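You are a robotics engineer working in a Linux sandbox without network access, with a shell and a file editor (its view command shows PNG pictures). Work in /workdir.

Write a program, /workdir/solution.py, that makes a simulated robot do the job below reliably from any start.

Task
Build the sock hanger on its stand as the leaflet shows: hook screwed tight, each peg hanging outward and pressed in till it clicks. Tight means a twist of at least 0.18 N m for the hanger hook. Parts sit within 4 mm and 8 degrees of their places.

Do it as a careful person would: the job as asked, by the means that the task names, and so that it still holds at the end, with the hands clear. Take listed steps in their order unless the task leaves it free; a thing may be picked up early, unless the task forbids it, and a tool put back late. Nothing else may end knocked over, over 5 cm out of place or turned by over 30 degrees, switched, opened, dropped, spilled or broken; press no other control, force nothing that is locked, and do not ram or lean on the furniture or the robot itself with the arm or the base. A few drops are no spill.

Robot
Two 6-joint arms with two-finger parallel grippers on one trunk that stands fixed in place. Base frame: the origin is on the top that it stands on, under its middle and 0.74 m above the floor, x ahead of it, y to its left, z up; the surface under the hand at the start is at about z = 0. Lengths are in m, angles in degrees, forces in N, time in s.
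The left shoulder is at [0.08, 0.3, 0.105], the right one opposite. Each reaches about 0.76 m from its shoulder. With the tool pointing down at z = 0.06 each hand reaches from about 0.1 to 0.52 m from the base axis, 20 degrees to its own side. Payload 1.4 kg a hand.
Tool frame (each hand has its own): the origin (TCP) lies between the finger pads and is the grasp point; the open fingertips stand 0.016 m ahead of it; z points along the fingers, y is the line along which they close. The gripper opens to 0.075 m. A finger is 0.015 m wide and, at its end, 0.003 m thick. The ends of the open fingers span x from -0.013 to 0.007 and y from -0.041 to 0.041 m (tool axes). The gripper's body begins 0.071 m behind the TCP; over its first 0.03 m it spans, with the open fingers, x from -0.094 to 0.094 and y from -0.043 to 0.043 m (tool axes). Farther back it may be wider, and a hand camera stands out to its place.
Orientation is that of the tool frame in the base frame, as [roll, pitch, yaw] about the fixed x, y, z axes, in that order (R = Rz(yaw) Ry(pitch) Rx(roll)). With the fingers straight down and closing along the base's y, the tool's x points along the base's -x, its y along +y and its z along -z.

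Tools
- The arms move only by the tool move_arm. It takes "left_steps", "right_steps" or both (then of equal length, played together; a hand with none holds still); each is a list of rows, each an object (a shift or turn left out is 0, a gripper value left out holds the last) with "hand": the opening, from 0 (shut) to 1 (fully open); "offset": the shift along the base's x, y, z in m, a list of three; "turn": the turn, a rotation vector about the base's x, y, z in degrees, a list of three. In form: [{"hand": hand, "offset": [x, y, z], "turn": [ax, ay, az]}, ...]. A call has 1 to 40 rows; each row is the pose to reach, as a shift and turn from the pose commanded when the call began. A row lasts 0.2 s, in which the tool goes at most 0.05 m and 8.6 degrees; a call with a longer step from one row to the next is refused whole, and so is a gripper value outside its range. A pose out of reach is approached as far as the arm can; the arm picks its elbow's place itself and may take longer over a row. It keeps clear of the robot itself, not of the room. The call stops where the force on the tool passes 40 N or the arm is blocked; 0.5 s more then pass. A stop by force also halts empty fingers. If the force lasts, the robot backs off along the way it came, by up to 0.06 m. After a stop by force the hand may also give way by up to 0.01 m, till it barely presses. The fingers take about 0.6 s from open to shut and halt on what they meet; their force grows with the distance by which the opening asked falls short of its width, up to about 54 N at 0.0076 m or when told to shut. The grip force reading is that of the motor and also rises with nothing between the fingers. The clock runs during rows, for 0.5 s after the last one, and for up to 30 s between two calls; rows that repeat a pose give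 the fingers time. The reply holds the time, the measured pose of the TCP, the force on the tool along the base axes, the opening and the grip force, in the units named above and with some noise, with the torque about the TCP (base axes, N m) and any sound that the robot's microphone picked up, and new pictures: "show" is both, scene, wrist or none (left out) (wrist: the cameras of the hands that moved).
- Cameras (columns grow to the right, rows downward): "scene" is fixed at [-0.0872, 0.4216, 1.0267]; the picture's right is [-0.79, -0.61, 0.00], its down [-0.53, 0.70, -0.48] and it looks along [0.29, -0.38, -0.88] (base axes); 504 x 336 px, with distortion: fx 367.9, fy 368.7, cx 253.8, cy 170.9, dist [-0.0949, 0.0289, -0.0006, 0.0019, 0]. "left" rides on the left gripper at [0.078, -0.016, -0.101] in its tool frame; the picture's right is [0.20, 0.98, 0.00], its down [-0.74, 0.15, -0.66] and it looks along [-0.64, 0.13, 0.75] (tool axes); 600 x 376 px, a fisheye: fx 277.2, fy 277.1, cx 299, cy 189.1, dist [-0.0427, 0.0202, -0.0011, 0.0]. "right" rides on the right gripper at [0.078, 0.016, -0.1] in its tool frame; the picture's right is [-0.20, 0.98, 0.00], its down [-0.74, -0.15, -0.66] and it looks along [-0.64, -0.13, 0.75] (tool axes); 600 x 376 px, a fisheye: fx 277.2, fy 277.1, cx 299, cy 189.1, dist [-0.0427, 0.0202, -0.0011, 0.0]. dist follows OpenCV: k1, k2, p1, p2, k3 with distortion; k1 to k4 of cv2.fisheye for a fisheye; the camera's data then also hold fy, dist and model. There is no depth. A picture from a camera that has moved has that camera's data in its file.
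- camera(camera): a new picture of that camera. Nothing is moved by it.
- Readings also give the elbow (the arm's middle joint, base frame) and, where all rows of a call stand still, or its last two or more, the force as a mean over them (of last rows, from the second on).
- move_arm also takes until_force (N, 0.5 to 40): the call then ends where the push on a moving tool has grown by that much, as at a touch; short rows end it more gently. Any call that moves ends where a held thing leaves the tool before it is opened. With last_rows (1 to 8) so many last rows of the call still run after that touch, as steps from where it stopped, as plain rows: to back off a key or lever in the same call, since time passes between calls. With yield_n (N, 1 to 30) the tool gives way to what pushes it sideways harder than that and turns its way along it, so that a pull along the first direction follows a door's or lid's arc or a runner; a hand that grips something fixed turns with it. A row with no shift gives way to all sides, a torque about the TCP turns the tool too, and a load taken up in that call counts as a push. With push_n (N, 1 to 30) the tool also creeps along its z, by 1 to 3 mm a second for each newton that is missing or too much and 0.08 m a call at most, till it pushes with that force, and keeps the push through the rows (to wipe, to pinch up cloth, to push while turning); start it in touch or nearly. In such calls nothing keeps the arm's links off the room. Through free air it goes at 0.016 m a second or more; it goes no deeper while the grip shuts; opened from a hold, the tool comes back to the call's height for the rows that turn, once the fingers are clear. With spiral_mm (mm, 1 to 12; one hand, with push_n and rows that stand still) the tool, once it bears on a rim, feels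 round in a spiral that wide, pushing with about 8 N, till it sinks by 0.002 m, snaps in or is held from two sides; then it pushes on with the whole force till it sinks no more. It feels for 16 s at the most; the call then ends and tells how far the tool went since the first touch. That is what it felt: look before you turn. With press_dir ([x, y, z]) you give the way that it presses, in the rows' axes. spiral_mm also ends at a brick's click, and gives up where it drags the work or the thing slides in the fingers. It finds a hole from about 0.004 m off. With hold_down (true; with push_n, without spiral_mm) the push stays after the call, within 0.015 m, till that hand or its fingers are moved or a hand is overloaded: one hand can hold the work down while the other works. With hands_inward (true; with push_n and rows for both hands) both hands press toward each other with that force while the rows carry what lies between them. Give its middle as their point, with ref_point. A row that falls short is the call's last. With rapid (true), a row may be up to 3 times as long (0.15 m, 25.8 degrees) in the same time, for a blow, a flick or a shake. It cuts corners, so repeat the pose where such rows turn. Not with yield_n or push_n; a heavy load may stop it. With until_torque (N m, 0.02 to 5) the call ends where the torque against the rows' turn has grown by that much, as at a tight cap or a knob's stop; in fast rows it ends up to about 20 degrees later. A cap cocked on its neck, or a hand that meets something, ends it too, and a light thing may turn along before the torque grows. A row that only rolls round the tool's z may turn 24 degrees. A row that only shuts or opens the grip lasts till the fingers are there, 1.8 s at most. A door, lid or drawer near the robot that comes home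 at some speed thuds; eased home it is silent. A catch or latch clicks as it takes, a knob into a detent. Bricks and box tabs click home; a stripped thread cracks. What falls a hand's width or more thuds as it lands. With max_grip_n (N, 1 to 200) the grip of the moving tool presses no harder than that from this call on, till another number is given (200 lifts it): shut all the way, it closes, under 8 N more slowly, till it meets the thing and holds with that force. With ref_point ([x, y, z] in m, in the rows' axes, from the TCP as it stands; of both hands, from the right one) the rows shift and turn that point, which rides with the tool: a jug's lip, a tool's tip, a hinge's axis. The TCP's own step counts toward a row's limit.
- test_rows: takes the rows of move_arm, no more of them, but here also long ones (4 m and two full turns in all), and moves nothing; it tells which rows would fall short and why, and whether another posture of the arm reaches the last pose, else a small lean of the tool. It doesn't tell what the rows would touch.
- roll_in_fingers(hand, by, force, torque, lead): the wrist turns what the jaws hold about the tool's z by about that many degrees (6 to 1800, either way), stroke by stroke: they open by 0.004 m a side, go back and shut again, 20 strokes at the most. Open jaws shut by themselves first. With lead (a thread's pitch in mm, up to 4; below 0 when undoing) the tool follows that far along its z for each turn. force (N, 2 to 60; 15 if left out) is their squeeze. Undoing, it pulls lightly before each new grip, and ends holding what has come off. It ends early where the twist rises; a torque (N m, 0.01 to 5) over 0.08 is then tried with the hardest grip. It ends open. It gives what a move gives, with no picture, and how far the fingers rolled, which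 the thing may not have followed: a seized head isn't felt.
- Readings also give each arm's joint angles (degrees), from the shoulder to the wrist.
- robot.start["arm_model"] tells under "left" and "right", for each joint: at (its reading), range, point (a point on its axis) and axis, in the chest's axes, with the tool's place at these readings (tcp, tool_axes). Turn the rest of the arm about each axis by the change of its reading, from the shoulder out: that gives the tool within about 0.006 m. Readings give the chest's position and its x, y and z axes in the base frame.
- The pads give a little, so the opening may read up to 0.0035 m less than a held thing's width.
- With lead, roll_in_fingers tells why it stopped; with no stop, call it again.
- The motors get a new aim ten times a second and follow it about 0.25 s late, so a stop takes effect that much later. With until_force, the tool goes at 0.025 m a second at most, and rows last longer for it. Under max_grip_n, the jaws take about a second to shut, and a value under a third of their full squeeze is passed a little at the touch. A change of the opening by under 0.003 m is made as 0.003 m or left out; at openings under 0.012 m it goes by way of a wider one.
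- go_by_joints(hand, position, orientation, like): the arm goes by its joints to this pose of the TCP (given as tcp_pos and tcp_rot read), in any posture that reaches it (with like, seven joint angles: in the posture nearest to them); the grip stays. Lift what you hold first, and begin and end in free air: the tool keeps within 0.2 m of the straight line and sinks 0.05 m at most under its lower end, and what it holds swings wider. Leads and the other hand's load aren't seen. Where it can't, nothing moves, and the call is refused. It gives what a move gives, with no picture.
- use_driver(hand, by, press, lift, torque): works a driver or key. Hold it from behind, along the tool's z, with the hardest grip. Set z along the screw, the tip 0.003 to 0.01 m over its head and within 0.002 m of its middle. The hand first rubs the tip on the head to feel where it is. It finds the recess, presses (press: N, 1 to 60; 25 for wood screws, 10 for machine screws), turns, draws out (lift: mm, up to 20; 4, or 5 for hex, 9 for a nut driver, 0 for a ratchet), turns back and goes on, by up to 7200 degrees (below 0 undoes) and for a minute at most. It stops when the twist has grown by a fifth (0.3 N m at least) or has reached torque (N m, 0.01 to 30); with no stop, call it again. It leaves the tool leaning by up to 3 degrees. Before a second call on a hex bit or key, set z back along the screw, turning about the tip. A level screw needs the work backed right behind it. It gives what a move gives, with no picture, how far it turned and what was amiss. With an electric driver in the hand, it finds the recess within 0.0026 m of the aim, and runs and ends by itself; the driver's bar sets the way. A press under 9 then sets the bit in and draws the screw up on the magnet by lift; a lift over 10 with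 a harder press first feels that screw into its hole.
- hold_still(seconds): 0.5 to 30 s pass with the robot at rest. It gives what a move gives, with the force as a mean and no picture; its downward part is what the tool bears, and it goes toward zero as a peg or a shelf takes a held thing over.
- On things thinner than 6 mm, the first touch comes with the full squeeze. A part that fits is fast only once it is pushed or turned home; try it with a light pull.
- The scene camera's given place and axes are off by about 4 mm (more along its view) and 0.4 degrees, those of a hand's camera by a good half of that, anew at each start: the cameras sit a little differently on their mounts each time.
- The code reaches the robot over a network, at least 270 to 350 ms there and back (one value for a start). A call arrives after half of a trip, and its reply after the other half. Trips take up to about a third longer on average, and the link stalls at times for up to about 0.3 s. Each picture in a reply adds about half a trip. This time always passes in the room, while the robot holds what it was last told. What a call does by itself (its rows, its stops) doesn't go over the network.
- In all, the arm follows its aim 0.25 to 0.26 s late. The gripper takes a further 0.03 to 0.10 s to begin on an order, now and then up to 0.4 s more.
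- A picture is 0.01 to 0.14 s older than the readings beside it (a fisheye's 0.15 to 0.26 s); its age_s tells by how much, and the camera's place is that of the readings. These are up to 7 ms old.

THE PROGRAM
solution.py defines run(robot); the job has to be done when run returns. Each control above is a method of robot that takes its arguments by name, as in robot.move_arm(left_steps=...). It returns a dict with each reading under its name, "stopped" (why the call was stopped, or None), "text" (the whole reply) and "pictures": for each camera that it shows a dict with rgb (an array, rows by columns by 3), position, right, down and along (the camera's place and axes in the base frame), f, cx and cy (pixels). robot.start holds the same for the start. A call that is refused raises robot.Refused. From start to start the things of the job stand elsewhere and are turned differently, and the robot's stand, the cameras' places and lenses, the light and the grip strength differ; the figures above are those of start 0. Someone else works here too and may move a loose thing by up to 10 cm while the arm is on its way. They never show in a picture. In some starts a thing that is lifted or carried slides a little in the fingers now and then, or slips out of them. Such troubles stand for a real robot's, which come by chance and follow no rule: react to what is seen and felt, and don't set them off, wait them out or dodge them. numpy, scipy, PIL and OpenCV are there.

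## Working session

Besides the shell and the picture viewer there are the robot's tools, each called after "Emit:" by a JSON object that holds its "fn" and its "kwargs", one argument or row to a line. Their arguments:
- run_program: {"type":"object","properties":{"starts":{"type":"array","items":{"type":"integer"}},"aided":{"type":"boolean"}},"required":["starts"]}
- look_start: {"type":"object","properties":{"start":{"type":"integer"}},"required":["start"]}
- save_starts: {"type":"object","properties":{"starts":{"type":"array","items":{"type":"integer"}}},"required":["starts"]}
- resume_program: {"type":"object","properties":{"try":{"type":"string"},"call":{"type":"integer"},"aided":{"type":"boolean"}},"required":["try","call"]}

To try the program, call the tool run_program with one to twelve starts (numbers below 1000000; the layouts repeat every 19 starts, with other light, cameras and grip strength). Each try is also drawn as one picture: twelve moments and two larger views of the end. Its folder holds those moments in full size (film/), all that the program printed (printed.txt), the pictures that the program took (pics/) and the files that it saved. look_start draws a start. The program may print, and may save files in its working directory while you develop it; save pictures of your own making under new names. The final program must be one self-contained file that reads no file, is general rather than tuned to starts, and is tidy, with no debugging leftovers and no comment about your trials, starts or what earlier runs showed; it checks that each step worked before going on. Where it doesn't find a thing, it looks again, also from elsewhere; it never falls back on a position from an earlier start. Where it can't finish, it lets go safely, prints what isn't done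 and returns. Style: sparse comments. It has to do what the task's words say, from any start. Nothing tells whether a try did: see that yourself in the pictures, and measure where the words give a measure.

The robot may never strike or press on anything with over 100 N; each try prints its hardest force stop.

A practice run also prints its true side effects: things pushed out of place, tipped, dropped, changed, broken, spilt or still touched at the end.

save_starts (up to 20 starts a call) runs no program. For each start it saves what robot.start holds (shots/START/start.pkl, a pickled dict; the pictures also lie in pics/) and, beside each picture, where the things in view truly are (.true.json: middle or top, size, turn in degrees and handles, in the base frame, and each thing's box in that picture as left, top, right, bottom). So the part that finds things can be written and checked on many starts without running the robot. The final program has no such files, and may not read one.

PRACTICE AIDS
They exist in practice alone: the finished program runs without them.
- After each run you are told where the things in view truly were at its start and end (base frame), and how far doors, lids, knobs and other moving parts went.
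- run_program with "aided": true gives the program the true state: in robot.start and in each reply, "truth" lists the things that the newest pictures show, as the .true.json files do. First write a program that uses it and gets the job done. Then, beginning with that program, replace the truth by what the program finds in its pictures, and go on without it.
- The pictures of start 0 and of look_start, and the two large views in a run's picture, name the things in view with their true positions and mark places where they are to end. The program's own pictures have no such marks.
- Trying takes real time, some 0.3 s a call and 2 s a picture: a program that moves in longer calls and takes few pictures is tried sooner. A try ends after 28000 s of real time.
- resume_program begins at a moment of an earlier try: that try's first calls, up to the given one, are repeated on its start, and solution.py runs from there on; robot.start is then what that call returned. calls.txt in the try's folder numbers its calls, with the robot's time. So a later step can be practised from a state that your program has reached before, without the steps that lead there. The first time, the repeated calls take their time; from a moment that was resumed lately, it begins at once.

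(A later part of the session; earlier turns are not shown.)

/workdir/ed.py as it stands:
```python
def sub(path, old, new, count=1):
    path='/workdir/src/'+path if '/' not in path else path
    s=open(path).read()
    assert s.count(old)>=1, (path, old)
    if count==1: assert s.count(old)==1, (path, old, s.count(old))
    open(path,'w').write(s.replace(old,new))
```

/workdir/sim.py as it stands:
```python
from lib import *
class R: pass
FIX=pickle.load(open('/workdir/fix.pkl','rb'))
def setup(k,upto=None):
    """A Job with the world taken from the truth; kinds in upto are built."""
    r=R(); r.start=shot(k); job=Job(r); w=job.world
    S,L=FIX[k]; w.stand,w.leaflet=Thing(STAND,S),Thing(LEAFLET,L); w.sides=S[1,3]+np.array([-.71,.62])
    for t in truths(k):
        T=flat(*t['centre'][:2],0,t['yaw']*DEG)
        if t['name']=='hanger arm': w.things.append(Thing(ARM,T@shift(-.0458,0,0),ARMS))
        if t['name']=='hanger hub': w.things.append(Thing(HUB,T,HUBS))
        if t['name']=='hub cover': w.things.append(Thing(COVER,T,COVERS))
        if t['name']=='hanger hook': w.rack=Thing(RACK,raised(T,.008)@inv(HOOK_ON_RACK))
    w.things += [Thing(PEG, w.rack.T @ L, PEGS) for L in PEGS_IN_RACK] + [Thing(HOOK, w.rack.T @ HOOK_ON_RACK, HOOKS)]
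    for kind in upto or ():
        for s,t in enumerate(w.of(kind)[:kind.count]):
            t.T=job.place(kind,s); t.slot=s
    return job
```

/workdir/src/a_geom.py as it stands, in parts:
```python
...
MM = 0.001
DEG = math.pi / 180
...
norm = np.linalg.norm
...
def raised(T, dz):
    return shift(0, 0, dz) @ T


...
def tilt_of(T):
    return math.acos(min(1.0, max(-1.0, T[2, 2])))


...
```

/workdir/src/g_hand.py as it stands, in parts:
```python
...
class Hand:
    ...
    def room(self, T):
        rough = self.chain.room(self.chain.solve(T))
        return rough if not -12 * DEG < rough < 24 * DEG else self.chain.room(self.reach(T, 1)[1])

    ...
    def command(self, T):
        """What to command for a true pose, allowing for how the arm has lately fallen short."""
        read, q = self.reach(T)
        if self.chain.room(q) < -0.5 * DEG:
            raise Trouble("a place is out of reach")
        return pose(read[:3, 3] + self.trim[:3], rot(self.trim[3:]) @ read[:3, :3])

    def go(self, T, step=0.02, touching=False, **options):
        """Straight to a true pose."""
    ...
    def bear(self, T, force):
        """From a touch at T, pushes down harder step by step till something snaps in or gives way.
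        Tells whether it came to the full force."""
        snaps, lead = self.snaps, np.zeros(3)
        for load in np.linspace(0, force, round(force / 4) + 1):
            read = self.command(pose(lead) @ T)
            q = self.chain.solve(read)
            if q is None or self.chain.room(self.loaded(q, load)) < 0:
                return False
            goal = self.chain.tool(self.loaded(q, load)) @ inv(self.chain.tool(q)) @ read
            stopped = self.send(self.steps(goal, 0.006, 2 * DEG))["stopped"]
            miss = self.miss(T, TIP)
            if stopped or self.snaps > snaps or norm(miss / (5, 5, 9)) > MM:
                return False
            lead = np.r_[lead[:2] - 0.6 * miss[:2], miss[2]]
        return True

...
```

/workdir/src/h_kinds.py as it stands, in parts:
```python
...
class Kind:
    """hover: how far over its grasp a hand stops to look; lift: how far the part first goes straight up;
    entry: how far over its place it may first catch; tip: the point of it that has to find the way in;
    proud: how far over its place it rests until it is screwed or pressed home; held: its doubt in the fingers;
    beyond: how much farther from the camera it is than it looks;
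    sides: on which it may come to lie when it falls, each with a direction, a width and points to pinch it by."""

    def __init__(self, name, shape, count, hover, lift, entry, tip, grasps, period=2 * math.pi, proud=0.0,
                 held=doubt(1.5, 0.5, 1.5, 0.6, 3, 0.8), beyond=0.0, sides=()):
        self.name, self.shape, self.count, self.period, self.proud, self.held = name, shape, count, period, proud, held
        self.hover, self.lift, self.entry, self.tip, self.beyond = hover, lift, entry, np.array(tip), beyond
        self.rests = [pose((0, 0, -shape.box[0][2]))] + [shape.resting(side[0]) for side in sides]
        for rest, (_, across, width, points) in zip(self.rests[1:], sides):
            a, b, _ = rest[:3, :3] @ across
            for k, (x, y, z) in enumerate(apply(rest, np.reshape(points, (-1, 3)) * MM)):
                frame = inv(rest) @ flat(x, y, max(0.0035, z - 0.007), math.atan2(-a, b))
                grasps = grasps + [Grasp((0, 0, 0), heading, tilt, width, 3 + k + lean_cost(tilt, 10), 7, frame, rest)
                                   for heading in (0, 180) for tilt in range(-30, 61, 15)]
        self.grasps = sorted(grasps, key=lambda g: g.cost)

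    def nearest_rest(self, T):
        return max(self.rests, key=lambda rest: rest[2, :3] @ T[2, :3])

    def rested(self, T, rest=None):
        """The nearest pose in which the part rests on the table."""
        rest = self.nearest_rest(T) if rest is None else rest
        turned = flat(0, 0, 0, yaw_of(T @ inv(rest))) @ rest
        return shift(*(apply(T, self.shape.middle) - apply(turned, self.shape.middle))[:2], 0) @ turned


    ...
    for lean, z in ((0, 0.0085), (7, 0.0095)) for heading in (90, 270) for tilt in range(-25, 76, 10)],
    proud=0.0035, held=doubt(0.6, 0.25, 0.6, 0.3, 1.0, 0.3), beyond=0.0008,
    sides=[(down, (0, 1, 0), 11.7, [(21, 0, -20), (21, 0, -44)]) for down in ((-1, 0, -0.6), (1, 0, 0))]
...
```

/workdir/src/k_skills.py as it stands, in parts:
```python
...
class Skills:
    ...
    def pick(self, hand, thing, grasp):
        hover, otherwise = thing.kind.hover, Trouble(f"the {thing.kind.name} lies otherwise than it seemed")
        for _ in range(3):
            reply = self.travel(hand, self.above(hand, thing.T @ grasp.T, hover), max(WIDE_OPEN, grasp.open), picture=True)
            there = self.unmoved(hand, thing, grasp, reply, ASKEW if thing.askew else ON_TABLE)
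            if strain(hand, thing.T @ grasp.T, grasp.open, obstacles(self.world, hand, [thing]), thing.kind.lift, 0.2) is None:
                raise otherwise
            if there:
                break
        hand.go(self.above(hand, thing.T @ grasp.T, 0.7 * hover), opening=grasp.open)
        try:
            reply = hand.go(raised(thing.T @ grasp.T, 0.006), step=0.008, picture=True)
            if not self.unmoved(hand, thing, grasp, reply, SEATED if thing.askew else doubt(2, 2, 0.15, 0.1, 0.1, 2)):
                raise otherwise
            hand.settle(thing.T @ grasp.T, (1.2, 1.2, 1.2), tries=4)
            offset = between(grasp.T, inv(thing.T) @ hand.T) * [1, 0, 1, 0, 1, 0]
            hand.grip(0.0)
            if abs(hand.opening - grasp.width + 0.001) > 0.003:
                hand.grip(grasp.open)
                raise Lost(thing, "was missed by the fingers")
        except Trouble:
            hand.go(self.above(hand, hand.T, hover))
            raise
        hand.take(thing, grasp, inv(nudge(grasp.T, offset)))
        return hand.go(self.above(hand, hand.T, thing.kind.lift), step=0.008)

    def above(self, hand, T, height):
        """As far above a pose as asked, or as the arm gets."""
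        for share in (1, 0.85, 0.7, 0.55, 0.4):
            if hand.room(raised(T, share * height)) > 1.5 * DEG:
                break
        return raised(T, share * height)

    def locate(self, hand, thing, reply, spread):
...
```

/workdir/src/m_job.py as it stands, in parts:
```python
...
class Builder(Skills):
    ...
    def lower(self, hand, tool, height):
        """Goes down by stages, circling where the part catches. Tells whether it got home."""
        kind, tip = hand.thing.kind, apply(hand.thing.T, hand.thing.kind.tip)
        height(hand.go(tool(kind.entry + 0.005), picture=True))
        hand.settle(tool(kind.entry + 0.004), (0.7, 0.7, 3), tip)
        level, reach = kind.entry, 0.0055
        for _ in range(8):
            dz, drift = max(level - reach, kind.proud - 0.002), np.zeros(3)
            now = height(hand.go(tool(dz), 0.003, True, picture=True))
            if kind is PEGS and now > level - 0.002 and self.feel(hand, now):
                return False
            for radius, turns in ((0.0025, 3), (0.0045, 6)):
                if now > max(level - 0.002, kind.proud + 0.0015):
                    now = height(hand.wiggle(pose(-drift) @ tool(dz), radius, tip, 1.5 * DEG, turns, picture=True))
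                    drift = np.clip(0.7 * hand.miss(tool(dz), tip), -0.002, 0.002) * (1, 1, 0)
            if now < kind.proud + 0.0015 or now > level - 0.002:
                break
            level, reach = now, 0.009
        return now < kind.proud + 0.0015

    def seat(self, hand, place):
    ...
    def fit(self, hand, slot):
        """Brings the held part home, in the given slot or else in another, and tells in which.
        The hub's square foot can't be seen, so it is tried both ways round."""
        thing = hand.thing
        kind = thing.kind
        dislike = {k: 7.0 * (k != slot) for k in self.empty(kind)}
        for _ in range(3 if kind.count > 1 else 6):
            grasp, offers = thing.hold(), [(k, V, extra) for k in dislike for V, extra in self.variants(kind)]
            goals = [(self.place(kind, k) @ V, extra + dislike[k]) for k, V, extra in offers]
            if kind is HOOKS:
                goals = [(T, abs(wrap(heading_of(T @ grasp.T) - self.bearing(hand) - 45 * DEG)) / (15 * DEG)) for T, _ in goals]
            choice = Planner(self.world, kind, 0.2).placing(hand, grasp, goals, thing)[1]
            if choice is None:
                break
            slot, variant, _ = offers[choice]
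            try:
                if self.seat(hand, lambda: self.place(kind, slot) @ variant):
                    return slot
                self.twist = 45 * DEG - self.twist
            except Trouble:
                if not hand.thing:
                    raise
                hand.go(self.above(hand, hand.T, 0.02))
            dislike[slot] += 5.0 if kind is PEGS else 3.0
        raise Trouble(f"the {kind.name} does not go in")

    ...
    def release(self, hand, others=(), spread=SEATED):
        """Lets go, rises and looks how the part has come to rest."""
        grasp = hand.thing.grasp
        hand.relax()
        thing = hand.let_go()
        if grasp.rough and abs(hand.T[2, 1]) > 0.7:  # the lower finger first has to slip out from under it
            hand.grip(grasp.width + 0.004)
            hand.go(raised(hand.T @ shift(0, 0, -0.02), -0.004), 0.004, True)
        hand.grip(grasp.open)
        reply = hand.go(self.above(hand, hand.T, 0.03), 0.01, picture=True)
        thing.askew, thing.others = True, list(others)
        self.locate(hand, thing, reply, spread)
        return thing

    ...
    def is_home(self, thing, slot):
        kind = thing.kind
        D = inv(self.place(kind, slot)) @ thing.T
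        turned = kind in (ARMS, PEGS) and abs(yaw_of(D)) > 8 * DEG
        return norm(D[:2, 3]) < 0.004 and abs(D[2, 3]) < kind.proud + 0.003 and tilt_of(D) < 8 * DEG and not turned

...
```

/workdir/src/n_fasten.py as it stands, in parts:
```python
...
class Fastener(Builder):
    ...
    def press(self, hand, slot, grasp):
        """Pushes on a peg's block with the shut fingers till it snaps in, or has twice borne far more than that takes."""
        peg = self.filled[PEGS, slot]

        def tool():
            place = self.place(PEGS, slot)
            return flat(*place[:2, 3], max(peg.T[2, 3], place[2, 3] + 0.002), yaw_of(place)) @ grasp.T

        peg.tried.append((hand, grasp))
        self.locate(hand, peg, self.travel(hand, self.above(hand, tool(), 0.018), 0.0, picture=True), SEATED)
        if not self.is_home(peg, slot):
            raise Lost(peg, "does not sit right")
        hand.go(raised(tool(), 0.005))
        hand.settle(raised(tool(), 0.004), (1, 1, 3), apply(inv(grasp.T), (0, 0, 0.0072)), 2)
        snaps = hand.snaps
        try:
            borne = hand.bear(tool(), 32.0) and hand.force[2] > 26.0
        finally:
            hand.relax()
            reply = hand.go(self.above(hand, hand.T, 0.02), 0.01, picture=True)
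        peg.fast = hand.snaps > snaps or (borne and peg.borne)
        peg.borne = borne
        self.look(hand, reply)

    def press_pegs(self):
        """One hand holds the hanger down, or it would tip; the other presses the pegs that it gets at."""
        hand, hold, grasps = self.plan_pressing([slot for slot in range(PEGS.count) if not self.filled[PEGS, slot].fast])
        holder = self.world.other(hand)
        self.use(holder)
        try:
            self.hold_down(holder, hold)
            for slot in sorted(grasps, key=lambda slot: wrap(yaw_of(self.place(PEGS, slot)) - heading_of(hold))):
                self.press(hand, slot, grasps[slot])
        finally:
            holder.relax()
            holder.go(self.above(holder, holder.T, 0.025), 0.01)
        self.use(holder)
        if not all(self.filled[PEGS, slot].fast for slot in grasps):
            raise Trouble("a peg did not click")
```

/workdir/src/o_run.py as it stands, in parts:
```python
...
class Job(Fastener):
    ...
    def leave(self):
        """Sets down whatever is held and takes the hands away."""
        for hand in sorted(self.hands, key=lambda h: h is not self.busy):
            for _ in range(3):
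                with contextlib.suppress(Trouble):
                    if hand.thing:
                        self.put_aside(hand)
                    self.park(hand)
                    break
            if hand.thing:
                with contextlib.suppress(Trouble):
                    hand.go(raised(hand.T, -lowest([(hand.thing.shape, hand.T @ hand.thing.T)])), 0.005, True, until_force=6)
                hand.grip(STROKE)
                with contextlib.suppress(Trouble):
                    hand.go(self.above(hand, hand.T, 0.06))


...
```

```bash
cd /workdir && cat > _e.py <<'EOF'
from ed import sub
import re
sub('k_skills.py','''        for share in (1, 0.85, 0.7, 0.55, 0.4):
            if hand.room(raised(T, share * height)) > 1.5 * DEG:
                break
        return raised(T, share * height)
''','''        for share in (1, 0.85, 0.7, 0.55, 0.4, 0.2, 0):
            if hand.room(raised(T, share * height)) > (1.5 if share > 0.4 else 0.2) * DEG:
                break
        return raised(T, share * height)

    def rise(self, hand, height, step=0.02, picture=False):
        return hand.go(self.above(hand, hand.T, height), step, picture=picture)
''')
sub('k_skills.py','hand.go(self.above(hand, hand.T, hover))','self.rise(hand, hover)')
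sub('k_skills.py','return hand.go(self.above(hand, hand.T, thing.kind.lift), step=0.008)','self.rise(hand, thing.kind.lift, 0.008)')
sub('m_job.py','''                hand.go(self.above(hand, hand.T, 0.02))
            dislike''','''                self.rise(hand, 0.02)
            dislike''')
sub('m_job.py','reply = hand.go(self.above(hand, hand.T, 0.03), 0.01, picture=True)','reply = self.rise(hand, 0.03, 0.01, True)')
sub('m_job.py','''        hand.go(self.above(hand, hand.T, 0.02))
        grasp, thing.upset''','''        with contextlib.suppress(Unreachable):
            self.rise(hand, 0.02)
        grasp, thing.upset''')
sub('n_fasten.py','''            hand.go(self.above(hand, hand.T, 0.02))
''','''            self.rise(hand, 0.02)
''')
sub('n_fasten.py','reply = hand.go(self.above(hand, hand.T, 0.02), 0.01, picture=True)','reply = self.rise(hand, 0.02, 0.01, True)')
sub('n_fasten.py','holder.go(self.above(holder, holder.T, 0.025), 0.01)','self.rise(holder, 0.025, 0.01)')
sub('o_run.py','hand.go(self.above(hand, hand.T, 0.06))','self.rise(hand, 0.06)')
sub('m_job.py','''        with contextlib.suppress(Unreachable):
            self.rise(hand, 0.02)
''','''        self.rise(hand, 0.02)
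''')
sub('g_hand.py','if self.chain.room(q) < -0.5 * DEG:','if self.chain.room(q) < min(0.0, self.chain.room(self.q)) - 0.5 * DEG:')
sub('g_hand.py','norm(miss / (5, 5, 9)) > MM','norm(miss / (5.5, 5.5, 13)) > MM')
sub('h_kinds.py','''    proud: how far over its place it rests until it is screwed or pressed home; held: its doubt in the fingers;
    beyond: how much farther from the camera it is than it looks;
''','''    proud: how far over its place it rests until it is screwed or pressed home; slack: how much higher it may stick;
    held: its doubt in the fingers; beyond: how much farther from the camera it is than it looks;
''')
sub('h_kinds.py','''period=2 * math.pi, proud=0.0,
''','''period=2 * math.pi, proud=0.0, slack=0.0015,
''')
sub('h_kinds.py','''        self.name, self.shape, self.count, self.period, self.proud, self.held = name, shape, count, period, proud, held
''','''        self.name, self.shape, self.count, self.period, self.held = name, shape, count, period, held
        self.proud, self.slack = proud, slack
''')
sub('h_kinds.py','proud=0.0035, held=','proud=0.0035, slack=0.0038, held=')
sub('m_job.py','''        return now < kind.proud + 0.0015
''','''        return now < kind.proud + kind.slack
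''')
sub('m_job.py','''        return norm(D[:2, 3]) < 0.004 and abs(D[2, 3]) < kind.proud + 0.003 and tilt_of(D) < 8 * DEG and not turned''',
'''        down = abs(D[2, 3]) < kind.proud + kind.slack + 0.0015
        return down and norm(D[:2, 3]) < 0.004 and tilt_of(D) < 8 * DEG and not turned''')
EOF
python3 _e.py && python3 undef.py; cat src/f_chain.py; ./lg.sh 028_start3812 | grep -E "HOME\? peg" | cut -c1-80 | tail -8;  ./lg.sh 028_start5927 | grep -E "HOME\?" | cut -c1-80 | tail -42
```

```text
undefined set()
unknown attrs set()
unused {'truth', 'CK', 'state'}


# ---------------------------------------------------------------- an arm's joints

# The robot refuses poses in which these balls meet: link, place on it, radius (mm).
BALLS = np.array([
    (0, 0, 0, 29, 45), (0, -3, 0, 65, 46), (1, -3, 0, 9, 57), (1, 25, 0, 6, 56), (1, 71, 0, 13, 51), (1, 111, 0, 6, 43),
    (1, 170, 0, 0, 44), (1, 215, 0, 0, 44), (1, 260, 0, 0, 56), (2, 26, 0, 56, 81), (2, 115, 0, 43, 44), (2, 168, 0, 26, 42),
    (2, 198, 0, 0, 43), (2, 257, 0, -10, 56), (3, 76, 0, 59, 41), (3, 69, 0, 8, 37), (4, -40, 0, -145, 32),
    (4, -75, 58, -57, 11), (4, -75, -58, -57, 11), (4, 0, 55, -56, 9), (4, 0, -55, -56, 9), (4, 89, 19, -108, 10),
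    (4, 40, 3, -117, 8), (4, 2, 38, 8, 6), (4, 2, -38, 8, 6), (4, 0, 0, 8, 8)], float)


def apart(A, B):
    return float((cdist(A[:, :3], B[:, :3]) - A[:, 3:] - B[:, 3]).min())


def angle_about(axis, a, b):
    return math.atan2(axis @ np.cross(a, b), a @ b - (a @ axis) * (b @ axis))


class Chain:
    """A turning base, three pitch joints and two crossing wrist joints."""

    def __init__(self, model, chest):
        self.use = use = [i for i, (lo, hi) in enumerate(model["range"]) if hi > lo]
        self.at = np.array(model["at"])[use] * DEG
        self.lo, self.hi = np.array(model["range"])[use].T * DEG
        self.point = np.array(model["point"])[use] + chest
        self.axis = np.array(model["axis"])[use]
        self.axis /= norm(self.axis, axis=1)[:, None]
        self.home = pose(np.array(model["tcp"]) + chest, square_up(np.array(model["tool_axes"]).T))
        self.wrist = self.point[5] + self.axis[5] * (self.axis[5] @ (self.point[4] - self.point[5]))
        self.base = self.point[0]
        bend = angle_about(self.axis[1], *np.diff(self.point[1:4], axis=0))
        self.lo[2] = max(self.lo[2], self.at[2] - bend + 16 * DEG)

    def frames(self, q):
        """The tool's pose, and each joint's place and axis."""
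        M, points, axes = np.eye(4), [], []
        for p, a, turn in zip(self.point, self.axis, q - self.at):
            points.append(apply(M, p))
            axes.append(M[:3, :3] @ a)
            R = rot(a * turn)
            M = M @ pose(p - R @ p, R)
        return M @ self.home, np.array(points), np.array(axes)

    def tool(self, q):
        return self.frames(q)[0]

    def wrist_at(self, T):
        return apply(T @ inv(self.home), self.wrist)

    def solve(self, T):
        """Joint angles for a pose, within their ranges or not; None if it is too far away."""
        p, a, n = self.point, self.axis, self.axis[1]
        M = T @ inv(self.home)
        first = angle_about(a[0], self.wrist - p[0], apply(M, self.wrist) - p[0])
        back = rot(-a[0] * first)
        R, wrist = back @ M[:3, :3], p[0] + back @ (apply(M, self.wrist) - p[0])
        roll = R @ a[5]
        pitch = angle_about(n, a[5], roll)
        P = rot(n * pitch)
        fifth = angle_about(a[4], a[5], P.T @ roll)
        sixth = angle_about(a[5], a[4], (P @ rot(a[4] * fifth)).T @ R @ a[4])
        upper, fore, span = p[2] - p[1], p[3] - p[2], wrist + P @ (p[3] - self.wrist) - p[1]
        bend = (span @ span - upper @ upper - fore @ fore) / (2 * norm(upper) * norm(fore))
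        if not -0.99 < bend < 1.15:
            return None
        now = angle_about(n, upper, fore)
        third = math.copysign(math.acos(min(bend, 0.99)), now) - now
        second = angle_about(n, upper + rot(n * third) @ fore, span)
        q = self.at + [first, second, third, pitch - second - third, fifth, sixth]
        middle = (self.lo + self.hi) / 2
        return middle + wrap(q - middle)

    def links(self, q):
        """Frames of the base, the upper arm, the forearm, the wrist and the tool."""
        T, points, axes = self.frames(q)
        joints, frames = [*points[1:4], self.wrist_at(T)], []
        for start, x in [(self.base * (1, 1, 0), np.cross(axes[1], UP))] + [(a, b - a) for a, b in zip(joints, joints[1:])]:
            frames.append(pose(start, np.array([x / norm(x), axes[1], np.cross(x / norm(x), axes[1])]).T))
        return np.array(frames + [T])

    def balls(self, q):
        F, local = self.links(q)[BALLS[:, 0].astype(int)], BALLS[:, 1:4] * (MM, -MM * np.sign(self.base[1]), MM)
        return np.c_[np.einsum("nij,nj->ni", F[:, :3, :3], local) + F[:, :3, 3], BALLS[:, 4] * MM]

    def room(self, q):
        """How far the joints are from the ends of their ranges, or from folding the gripper against the arm."""
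        if q is None:
            return -math.pi
        room = float(min((q - self.lo).min(), (self.hi - q).min()))
        if room > -12 * DEG and q[2] > 115 * DEG:
            balls = self.balls(q)
            room = min(room, (apart(balls[:7], balls[16:]) - 0.001) * DEG / 0.0015)
        return room
[304] HOME? peg 4 [ 0.6 -0.9 2.7 0.3 -0. -0.4] True
[319] HOME? peg 2 [ 0.8 0.2 4. 0.2 0. -0.1] True
[333] HOME? peg 3 [-0. -0.8 2.7 -0. -0.2 -0.1] True
[349] HOME? peg 5 [ 0.4 -0.4 2.7 0.1 -0.1 -0.5] True
[363] HOME? peg 6 [ 0.6 -1.1 2.8 0. 0.1 0.4] True
[379] HOME? peg 1 [-0.7 -0.1 4.1 0.6 -0.5 0.4] True
[57] HOME? hub 0 [ -0.4 -0.7 0.8 -0. 0.1 135.3] True
[71] HOME? arm 3 [ 0.8 0.5 -0.6 -0.2 0.3 -0.1] True
[87] HOME? arm 5 [-0.1 -0.1 -0.5 -0. 0.4 0.7] True
[101] HOME? arm 4 [ 0.1 -0. -0.3 0.7 0.5 -0.1] True
[114] HOME? arm 0 [-0.7 -0.4 -0.5 -3.6 0.1 0.3] True
[128] HOME? arm 7 [-0.4 -0.6 -0.2 -0.6 -0. -0.4] True
[144] HOME? arm 1 [-0.7 0.5 -0.4 0.8 0.4 0.3] True
[161] HOME? arm 2 [-0.8 0.8 -0.3 0.1 -0.3 0.6] True
[196] HOME? arm 6 [-0.3 -0.5 -0.5 0. 0.3 0.2] True
[215] HOME? cover 0 [ 0.4 -0.2 0.2 -0. -0.1 -60.4] True
[235] HOME? hook 0 [ 0.3 -0.5 8. 0.8 0.5 126.2] True
[324] HOME? peg 2 [-0.4 0. 2.3 -0.2 0.8 0.8] True
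[338] HOME? peg 4 [ 0. -0.5 3.1 0. -0.1 -0.5] True
[352] HOME? peg 3 [-0.6 -0.2 2.3 0. 0.1 -0.3] True
[367] HOME? peg 1 [ 0.5 -0.4 3.3 -0. 0.9 0.2] True
[385] HOME? peg 5 [-0.7 -2.4 2.8 1.3 0.1 -1.9] True
[403] HOME? peg 0 [ 0.3 1. 3.5 -0.2 0.1 0.3] True
[416] HOME? peg 1 [ 0.5 -0.5 3.1 -0.1 0.7 0.6] True
[433] HOME? peg 6 [-0.5 0.5 3.1 -0.1 0.3 0.6] True
[447] HOME? peg 0 [-0.1 -0.6 2.7 -0.1 -0.4 -0.9] True
[463] HOME? peg 2 [-0.2 0. 2.5 0.1 0.9 0.4] True
[478] HOME? peg 7 [-0.4 -0.2 2.5 0.2 0.5 -0.8] True
[492] HOME? peg 1 [-0.2 -0.3 2.3 -0.1 -0.1 -0.3] True
[507] HOME? peg 2 [ 0.5 -0.2 2.7 0.1 0.6 0. ] True
[513] HOME? peg 5 [ 0.3 -0.1 2.3 0.1 -0.3 1.5] True
[523] HOME? peg 6 [-0. 0.2 2.9 -0.4 -0.2 0.2] True
[533] HOME? peg 7 [-0.4 0.6 3.2 0. 0.4 -0.7] True
[545] HOME? peg 0 [-0.4 0.5 2.9 0. -0. -0.5] True
[555] HOME? peg 1 [-0.2 0.1 2.6 0.3 1. 0.5] True
[573] HOME? peg 1 [0.1 0.1 2.1 0.1 0.1 0.6] True
[584] HOME? peg 2 [-0.7 -0. 2.1 0.1 0.8 0. ] True
[595] HOME? peg 3 [ 0. -0.6 2.6 0.1 0. -1. ] True
[606] HOME? peg 4 [ 0.1 -0.2 2.3 0.3 0. -0.9] True
[617] HOME? peg 5 [ 0.3 0.3 2.2 -0.2 0. 0.6] True
[634] HOME? peg 5 [ 0.5 -0.4 2.2 0.1 -0.2 -0.8] True
```

```bash
cd /workdir && wc -l src/*.py && (timeout 500 python3 mock.py 12 3 2>&1 | grep -E "RESULT|Setback|Error|Traceback" | head -20)
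```

```text
   100 src/a_geom.py
   160 src/b_shape.py
   176 src/c_view.py
   136 src/d_fit.py
   128 src/e_parts.py
    97 src/f_chain.py
   258 src/g_hand.py
    90 src/h_kinds.py
   251 src/i_world.py
   115 src/j_plan.py
   273 src/k_skills.py
   163 src/l_choose.py
   240 src/m_job.py
   203 src/n_fasten.py
    92 src/o_run.py
    84 src/z_dev.py
  2566 total
RESULT 12 [] 405 calls 731.9000000000001 s 52
RESULT 3 [] 424 calls 773.6 s 50
```

```bash
cd /workdir && cat src/k_skills.py
```

```text
# ---------------------------------------------------------------- looking, travelling, picking up

JOSTLED = doubt(0.3, 0.3, 0.05, 0.05, 0.05, 0.5)
SLID = doubt(5, 0.1, 5, 0.1, 10, 0.1)
PLAY = doubt(1, 1, 0.2, 0.2, 0.2, 1.2)
SEATED = doubt(1, 1, 1.5, 1.5, 1.5, 1.5)
WIDE_OPEN = 0.055
FITS = 0.44


class Skills:
    def __init__(self, robot):
        self.robot = robot
        self.hands = [Hand(robot, name) for name in HANDS]
        self.world, self.busy, self.seen, self.wary = World(self.hands), None, None, 0.0

    def look(self, hand, reply=None, focus=None, spread=ON_TABLE):
        """Fits what is known to a picture of a hand's camera. Returns the bodies by thing."""
        world = self.world
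        if reply is None or hand.name not in reply["pictures"]:
            reply = self.robot.camera(camera=hand.name)
        view, eye = hand.view(reply), hand.eye()
        world.mask_robot(view, eye.T, [world.other(hand)])

        def shows(thing):
            X = apply(inv(eye.T), thing.middle())
            return norm(X) < 0.3 + 2 * thing.shape.radius and X[2] > 0.4 * norm(X) - thing.shape.radius

        def known():
            bodies = {t: t.body(t.cov + JOSTLED if t.built else t.cov) for t in shown
                      if (t.built or t.kind is None) and t is not focus}
            racked = [t for t in shown if t.racked is not None and t is not focus and world.rack in bodies]
            for t in racked:
                bodies[world.rack].shapes.append((t.shape, t.racked))
            if hand.thing:
                bodies[hand.thing] = self.held_body(hand, hand.thing.taken)
            return bodies, [Body(t.shape, t.T) for t in shown if t not in bodies and t is not focus and t not in racked]

        shown = [t for t in world.standing() if shows(t)]
        bodies, blockers = known()
        anchors = [b for t, b in bodies.items() if t is not world.leaflet]
        unsure = math.sqrt(np.trace(eye.cov[:3, :3]) + 0.12 ** 2 * np.trace(eye.cov[3:, 3:]))
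        if unsure > 0.002:
            tries = []
            for _ in range(3 if unsure > 0.006 else 1):
                eye.T = eye.prior.copy()
                tries.append((search(view, eye, anchors, eye, blockers, blur=min(8.0, 2 + 700 * unsure)), eye.T))
            value, eye.T = max(tries, key=lambda t: t[0])
            if value < 0.45:
                eye.T = eye.prior.copy()
        if world.of(HOOKS, True) and world.stand in bodies:
            self.follow_hanger(view, eye, bodies)
            bodies, blockers = known()
        rest = list(bodies.values()) + blockers
        if focus:
            bodies[focus] = self.find(view, eye, focus, rest, spread, min(unsure, 0.01))
        if hand.thing:
            bodies[hand.thing] = self.follow_held(view, Body([], eye.T), hand, [b for b in rest if not b.held])
        refine(view, eye, list(bodies.values()), blockers)
        if any(b.score > FITS and b.seen > 30 for b in bodies.values() if not b.held):
            hand.learn(eye)
        for t, b in bodies.items():
            if b.score > FITS and b.seen > 25 and b.cov is not None:
                t.T = hand.mount @ b.T if b.held else b.T
                if t.built or t.kind is None:
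                    t.cov = b.left + doubt(0.1, 0.1, 0.02, 0.02, 0.02, 0.05)
        for t in world.things:
            if t.racked is not None and t is not focus:
                t.T = world.rack.T @ t.racked
        self.seen = view, eye
        return bodies

    def held_body(self, hand, T):
        return Body(hand.thing.shape, inv(hand.mount) @ T, hand.thing.kind.held, True, inv(T))

    def follow_held(self, view, eye, hand, others):
        """The held part as it was taken, unless the picture fits clearly better with it slid between the fingers."""
        body, slid = self.held_body(hand, hand.thing.taken), self.held_body(hand, hand.thing.T)
        search(view, eye, [body], body, others, count=100, rounds=5, blur=4)
        refine(view, eye, [body], others, reaches=(3, 2))
        search(view, eye, [slid], slid, others, SLID, blur=10)
        slid = self.held_body(hand, hand.mount @ slid.T)
        refine(view, eye, [slid], others, reaches=(3, 2))
        if slid.score > max(FITS, body.score + 0.09 + 3 / (slid.seen + 1)) and slid.seen > 0.6 * body.seen:
            hand.thing.taken = hand.mount @ slid.T
            return slid
        return body

    def follow_hanger(self, view, eye, bodies):
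        """The hanger has some play in the stand; moves all its parts by what a picture shows of that."""
        stand, parts = self.world.stand, [t for t in self.world.things if t.built and t.hand is None]
        firm = [t for t in parts if t.kind in (ARMS, COVERS)]
        whole = Body([(t.shape, t.T) for t in firm], np.eye(4), PLAY, pivot=raised(stand.T, 0.09))
        others = [b for t, b in bodies.items() if t not in firm and t is not stand]
        if search(view, eye, [whole], whole, others + [bodies[stand]], count=100, rounds=5, blur=4) > 0.4:
            refine(view, eye, [whole, bodies[stand]], others, reaches=(3, 2))
        if whole.score > 0.5 and whole.seen > 80:
            for t in parts:
                t.T = whole.T @ t.T

    def find(self, view, eye, thing, blockers, spread, unsure):
        """Searches round the poses that a thing may be in."""
        found, cov = [], spread + doubt(*[400 * unsure] * 3, *[100 * unsure] * 3)
        for T in [thing.T] + thing.others + thing.lookalikes():
            body = Thing(thing.shape, T).body(spread)
            search(view, eye, [body], body, blockers, cov, blur=8 if spread[0, 0] > 1e-5 else 4)
            d = body.off() * (1 if spread is ASKEW else np.array([1, 1, 0, 0, 0, 1]))
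            body.prior = nudge(body.prior @ body.pivot, d) @ inv(body.pivot)
            trial = copy.copy(body)
            refine(view, Body([], eye.T, doubt(1, 1, 1, 0.3, 0.3, 0.3)), [trial], blockers)
            found.append((trial.score - 0.012 * len(found[:1]) - 3 / (trial.seen + 1), body))
        return max(found, key=lambda f: f[0])[1]

    def travel(self, hand, T, opening=None, picture=False, but=()):
        """To a true pose, round everything that is known."""
        read, q = hand.reach(T)
        if hand.chain.room(q) < 0:
            raise Trouble("a place is out of reach")
        span = hand.width() if opening is None else max(opening, hand.opening)
        for margin, wary in ((0.022, self.wary), (0.016, self.wary / 2), (0.011, 0.0)):
            path = route(hand, q, obstacles(self.world, hand, but), span, margin, wary)
            if path:
                break
        else:
            raise Trouble("no free way for the arm")
        poses, fix = [], inv(hand.chain.tool(hand.q)) @ hand.read
        for a, b in zip(path, path[1:]):
            track = [hand.chain.tool(a + (b - a) * s) @ fix for s in np.linspace(0, 1, 9)]
            d = np.array([between(A, B) for A, B in zip(track, track[1:])])
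            n = int(8 * max(norm(d[:, :3], axis=1).max() / 0.04, norm(d[:, 3:], axis=1).max() / (7.5 * DEG))) + 1
            shares = np.r_[0.4, np.arange(1, n + 1) + 0.2, n + 0.8] / (n + 1)
            poses += [hand.chain.tool(a + (b - a) * s) @ fix for s in list(shares) + [1]]
        hand.trim[:] = 0
        poses[-1] = read
        rows = []
        for P in poses:
            rows += hand.steps(P, 0.048, 8.4 * DEG, rows[-1] if rows else None)
        reply = hand.send(rows, opening, picture)
        self.wary = min(0.04, self.wary + 0.015) if reply["stopped"] else 0.8 * self.wary
        if reply["stopped"]:
            raise Trouble(f"the {hand.name} arm was stopped: {reply['stopped']}")
        hand.sent, hand.drift = blend(hand.sent, hand.read, hand.drift), max(0.1, hand.drift / (1 + hand.drift))
        return reply

    def park(self, hand, azimuth=65):
        T = parking(self.world, hand, azimuth)
        if norm(hand.miss(T)) > 0.03:
            self.travel(hand, T)

    def glance(self):
        reply = self.robot.camera(camera="scene")
        view = View(reply["pictures"]["scene"])
        eye = Body([], view.T)
        self.world.mask_robot(view, view.T, self.hands)
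        self.world.find_sides(view)
        self.world.find_fixtures(view, eye)
        if self.world.leaflet:
            self.world.discover(view, eye)

    def survey(self):
        for azimuth in (None, 75, 20, -15):
            if azimuth is not None:
                for hand in self.hands:
                    self.park(hand, azimuth)
            self.glance()
            if self.world.complete():
                return

    def vantage(self, hand, spot, turn=0.0, heights=(0.15, 0.19, 0.23)):
        """A pose from which a hand's camera looks down on a spot of the table, or None."""
        way, around = math.atan2(*(spot[:2] - hand.chain.base[:2])[::-1]), obstacles(self.world, hand, parked=True)
        for back, tilt in ((0.03, 10), (0.03, 22), (0.07, 22), (0.12, 30), (0.2, 40), (-0.03, 5)):
            for height in heights:
                T = pose(np.r_[spot[:2], height] - rot(UP * way) @ (back, 0, 0), aim(way + turn, tilt * DEG))
                if hand.room(T) > 5 * DEG and around.gap(hand.shapes(T, STROKE), 0.035) > 0.03:
                    return T
        return None

    def get_bearings(self, hand):
        """Pictures of a fixture from a few sides, from which the filter learns the arm's error."""
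        spots = [self.world.stand.middle(), self.world.rack.middle()]
        spot = spots[int(norm((spots[0] - hand.chain.base)[:2]) > 0.55)]
        for turn, height in ((0, 0.2), (45, 0.17), (-45, 0.17)):
            T = self.vantage(hand, spot, turn * DEG, [height])
            if T is not None:
                reply = self.travel(hand, T, STROKE if turn == 0 else WIDE_OPEN, picture=True)
                hand.find_fingers(reply)
                self.scan(hand, reply)

    def inspect(self, spot, turn=0.0):
        """Looks for missing parts round a spot, with the nearer hand."""
        for hand in sorted(self.hands, key=lambda h: norm(h.chain.base[:2] - spot[:2]) - 0.1 * (h is self.busy)):
            T = self.vantage(hand, spot, turn * DEG)
            if T is not None:
                self.use(hand)
                return self.scan(hand, self.travel(hand, T, STROKE, picture=True))

    def scan(self, hand, reply=None):
        self.look(hand, reply)
        self.world.discover(*self.seen)

    def hunt(self, centre):
        """Looks for missing parts: where one last was, from farther off, and then all over the table."""
        ring = [centre[:2] + offset for offset in circle(0.11, 4, phase=45 * DEG)]
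        table = [np.array([x, y]) for x in (0.2, 0.42) for y in np.arange(self.world.sides[0] + 0.15, self.world.sides[1], 0.2)]
        table.sort(key=lambda spot: norm(spot - centre[:2]))
        looks = [(self.scan, self.busy), (self.inspect, centre), (self.glance,), (self.inspect, centre, 50),
                 (self.inspect, centre, -50), (self.survey,)] + [(self.inspect, spot) for spot in ring + table]
        for look, *args in looks:
            if self.world.missing():
                with contextlib.suppress(Trouble):
                    look(*args)
        for thing, turn in itertools.product(list(self.world.things), (0, 50, -50)):
            if thing in self.world.things and thing.sure <= GLIMPSED:
                with contextlib.suppress(Trouble):
                    self.inspect(thing.middle(), turn)

    def use(self, hand):
        self.busy = hand
        self.park(self.world.other(hand))

    def unmoved(self, hand, thing, grasp, reply, spread):
        """Looks at a part that is to be taken. Tells whether it is about where it was thought to be."""
        before = thing.T
        self.locate(hand, thing, reply, spread)
        moved = between(before @ grasp.T, thing.T @ grasp.T)
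        return norm(moved[:3]) < 0.02 and norm(moved[3:]) < 15 * DEG

    def pick(self, hand, thing, grasp):
        hover, otherwise = thing.kind.hover, Trouble(f"the {thing.kind.name} lies otherwise than it seemed")
        for _ in range(3):
            reply = self.travel(hand, self.above(hand, thing.T @ grasp.T, hover), max(WIDE_OPEN, grasp.open), picture=True)
            there = self.unmoved(hand, thing, grasp, reply, ASKEW if thing.askew else ON_TABLE)
            if strain(hand, thing.T @ grasp.T, grasp.open, obstacles(self.world, hand, [thing]), thing.kind.lift, 0.2) is None:
                raise otherwise
            if there:
                break
        hand.go(self.above(hand, thing.T @ grasp.T, 0.7 * hover), opening=grasp.open)
        try:
            reply = hand.go(raised(thing.T @ grasp.T, 0.006), step=0.008, picture=True)
            if not self.unmoved(hand, thing, grasp, reply, SEATED if thing.askew else doubt(2, 2, 0.15, 0.1, 0.1, 2)):
                raise otherwise
            hand.settle(thing.T @ grasp.T, (1.2, 1.2, 1.2), tries=4)
            offset = between(grasp.T, inv(thing.T) @ hand.T) * [1, 0, 1, 0, 1, 0]
            hand.grip(0.0)
            if abs(hand.opening - grasp.width + 0.001) > 0.003:
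                hand.grip(grasp.open)
                raise Lost(thing, "was missed by the fingers")
        except Trouble:
            self.rise(hand, hover)
            raise
        hand.take(thing, grasp, inv(nudge(grasp.T, offset)))
        self.rise(hand, thing.kind.lift, 0.008)

    def above(self, hand, T, height):
        """As far above a pose as asked, or as the arm gets."""
        for share in (1, 0.85, 0.7, 0.55, 0.4, 0.2, 0):
            if hand.room(raised(T, share * height)) > (1.5 if share > 0.4 else 0.2) * DEG:
                break
        return raised(T, share * height)

    def rise(self, hand, height, step=0.02, picture=False):
        return hand.go(self.above(hand, hand.T, height), step, picture=picture)

    def locate(self, hand, thing, reply, spread):
        body = self.look(hand, reply, thing, spread)[thing]
        if body.seen <= 25:
            raise Trouble(f"the {thing.kind.name} is out of sight")
        if body.score <= FITS:
            raise Lost(thing, "is not where it was")
        thing.sure, thing.cov, thing.racked, thing.others = 1.0, body.left, None, []
```

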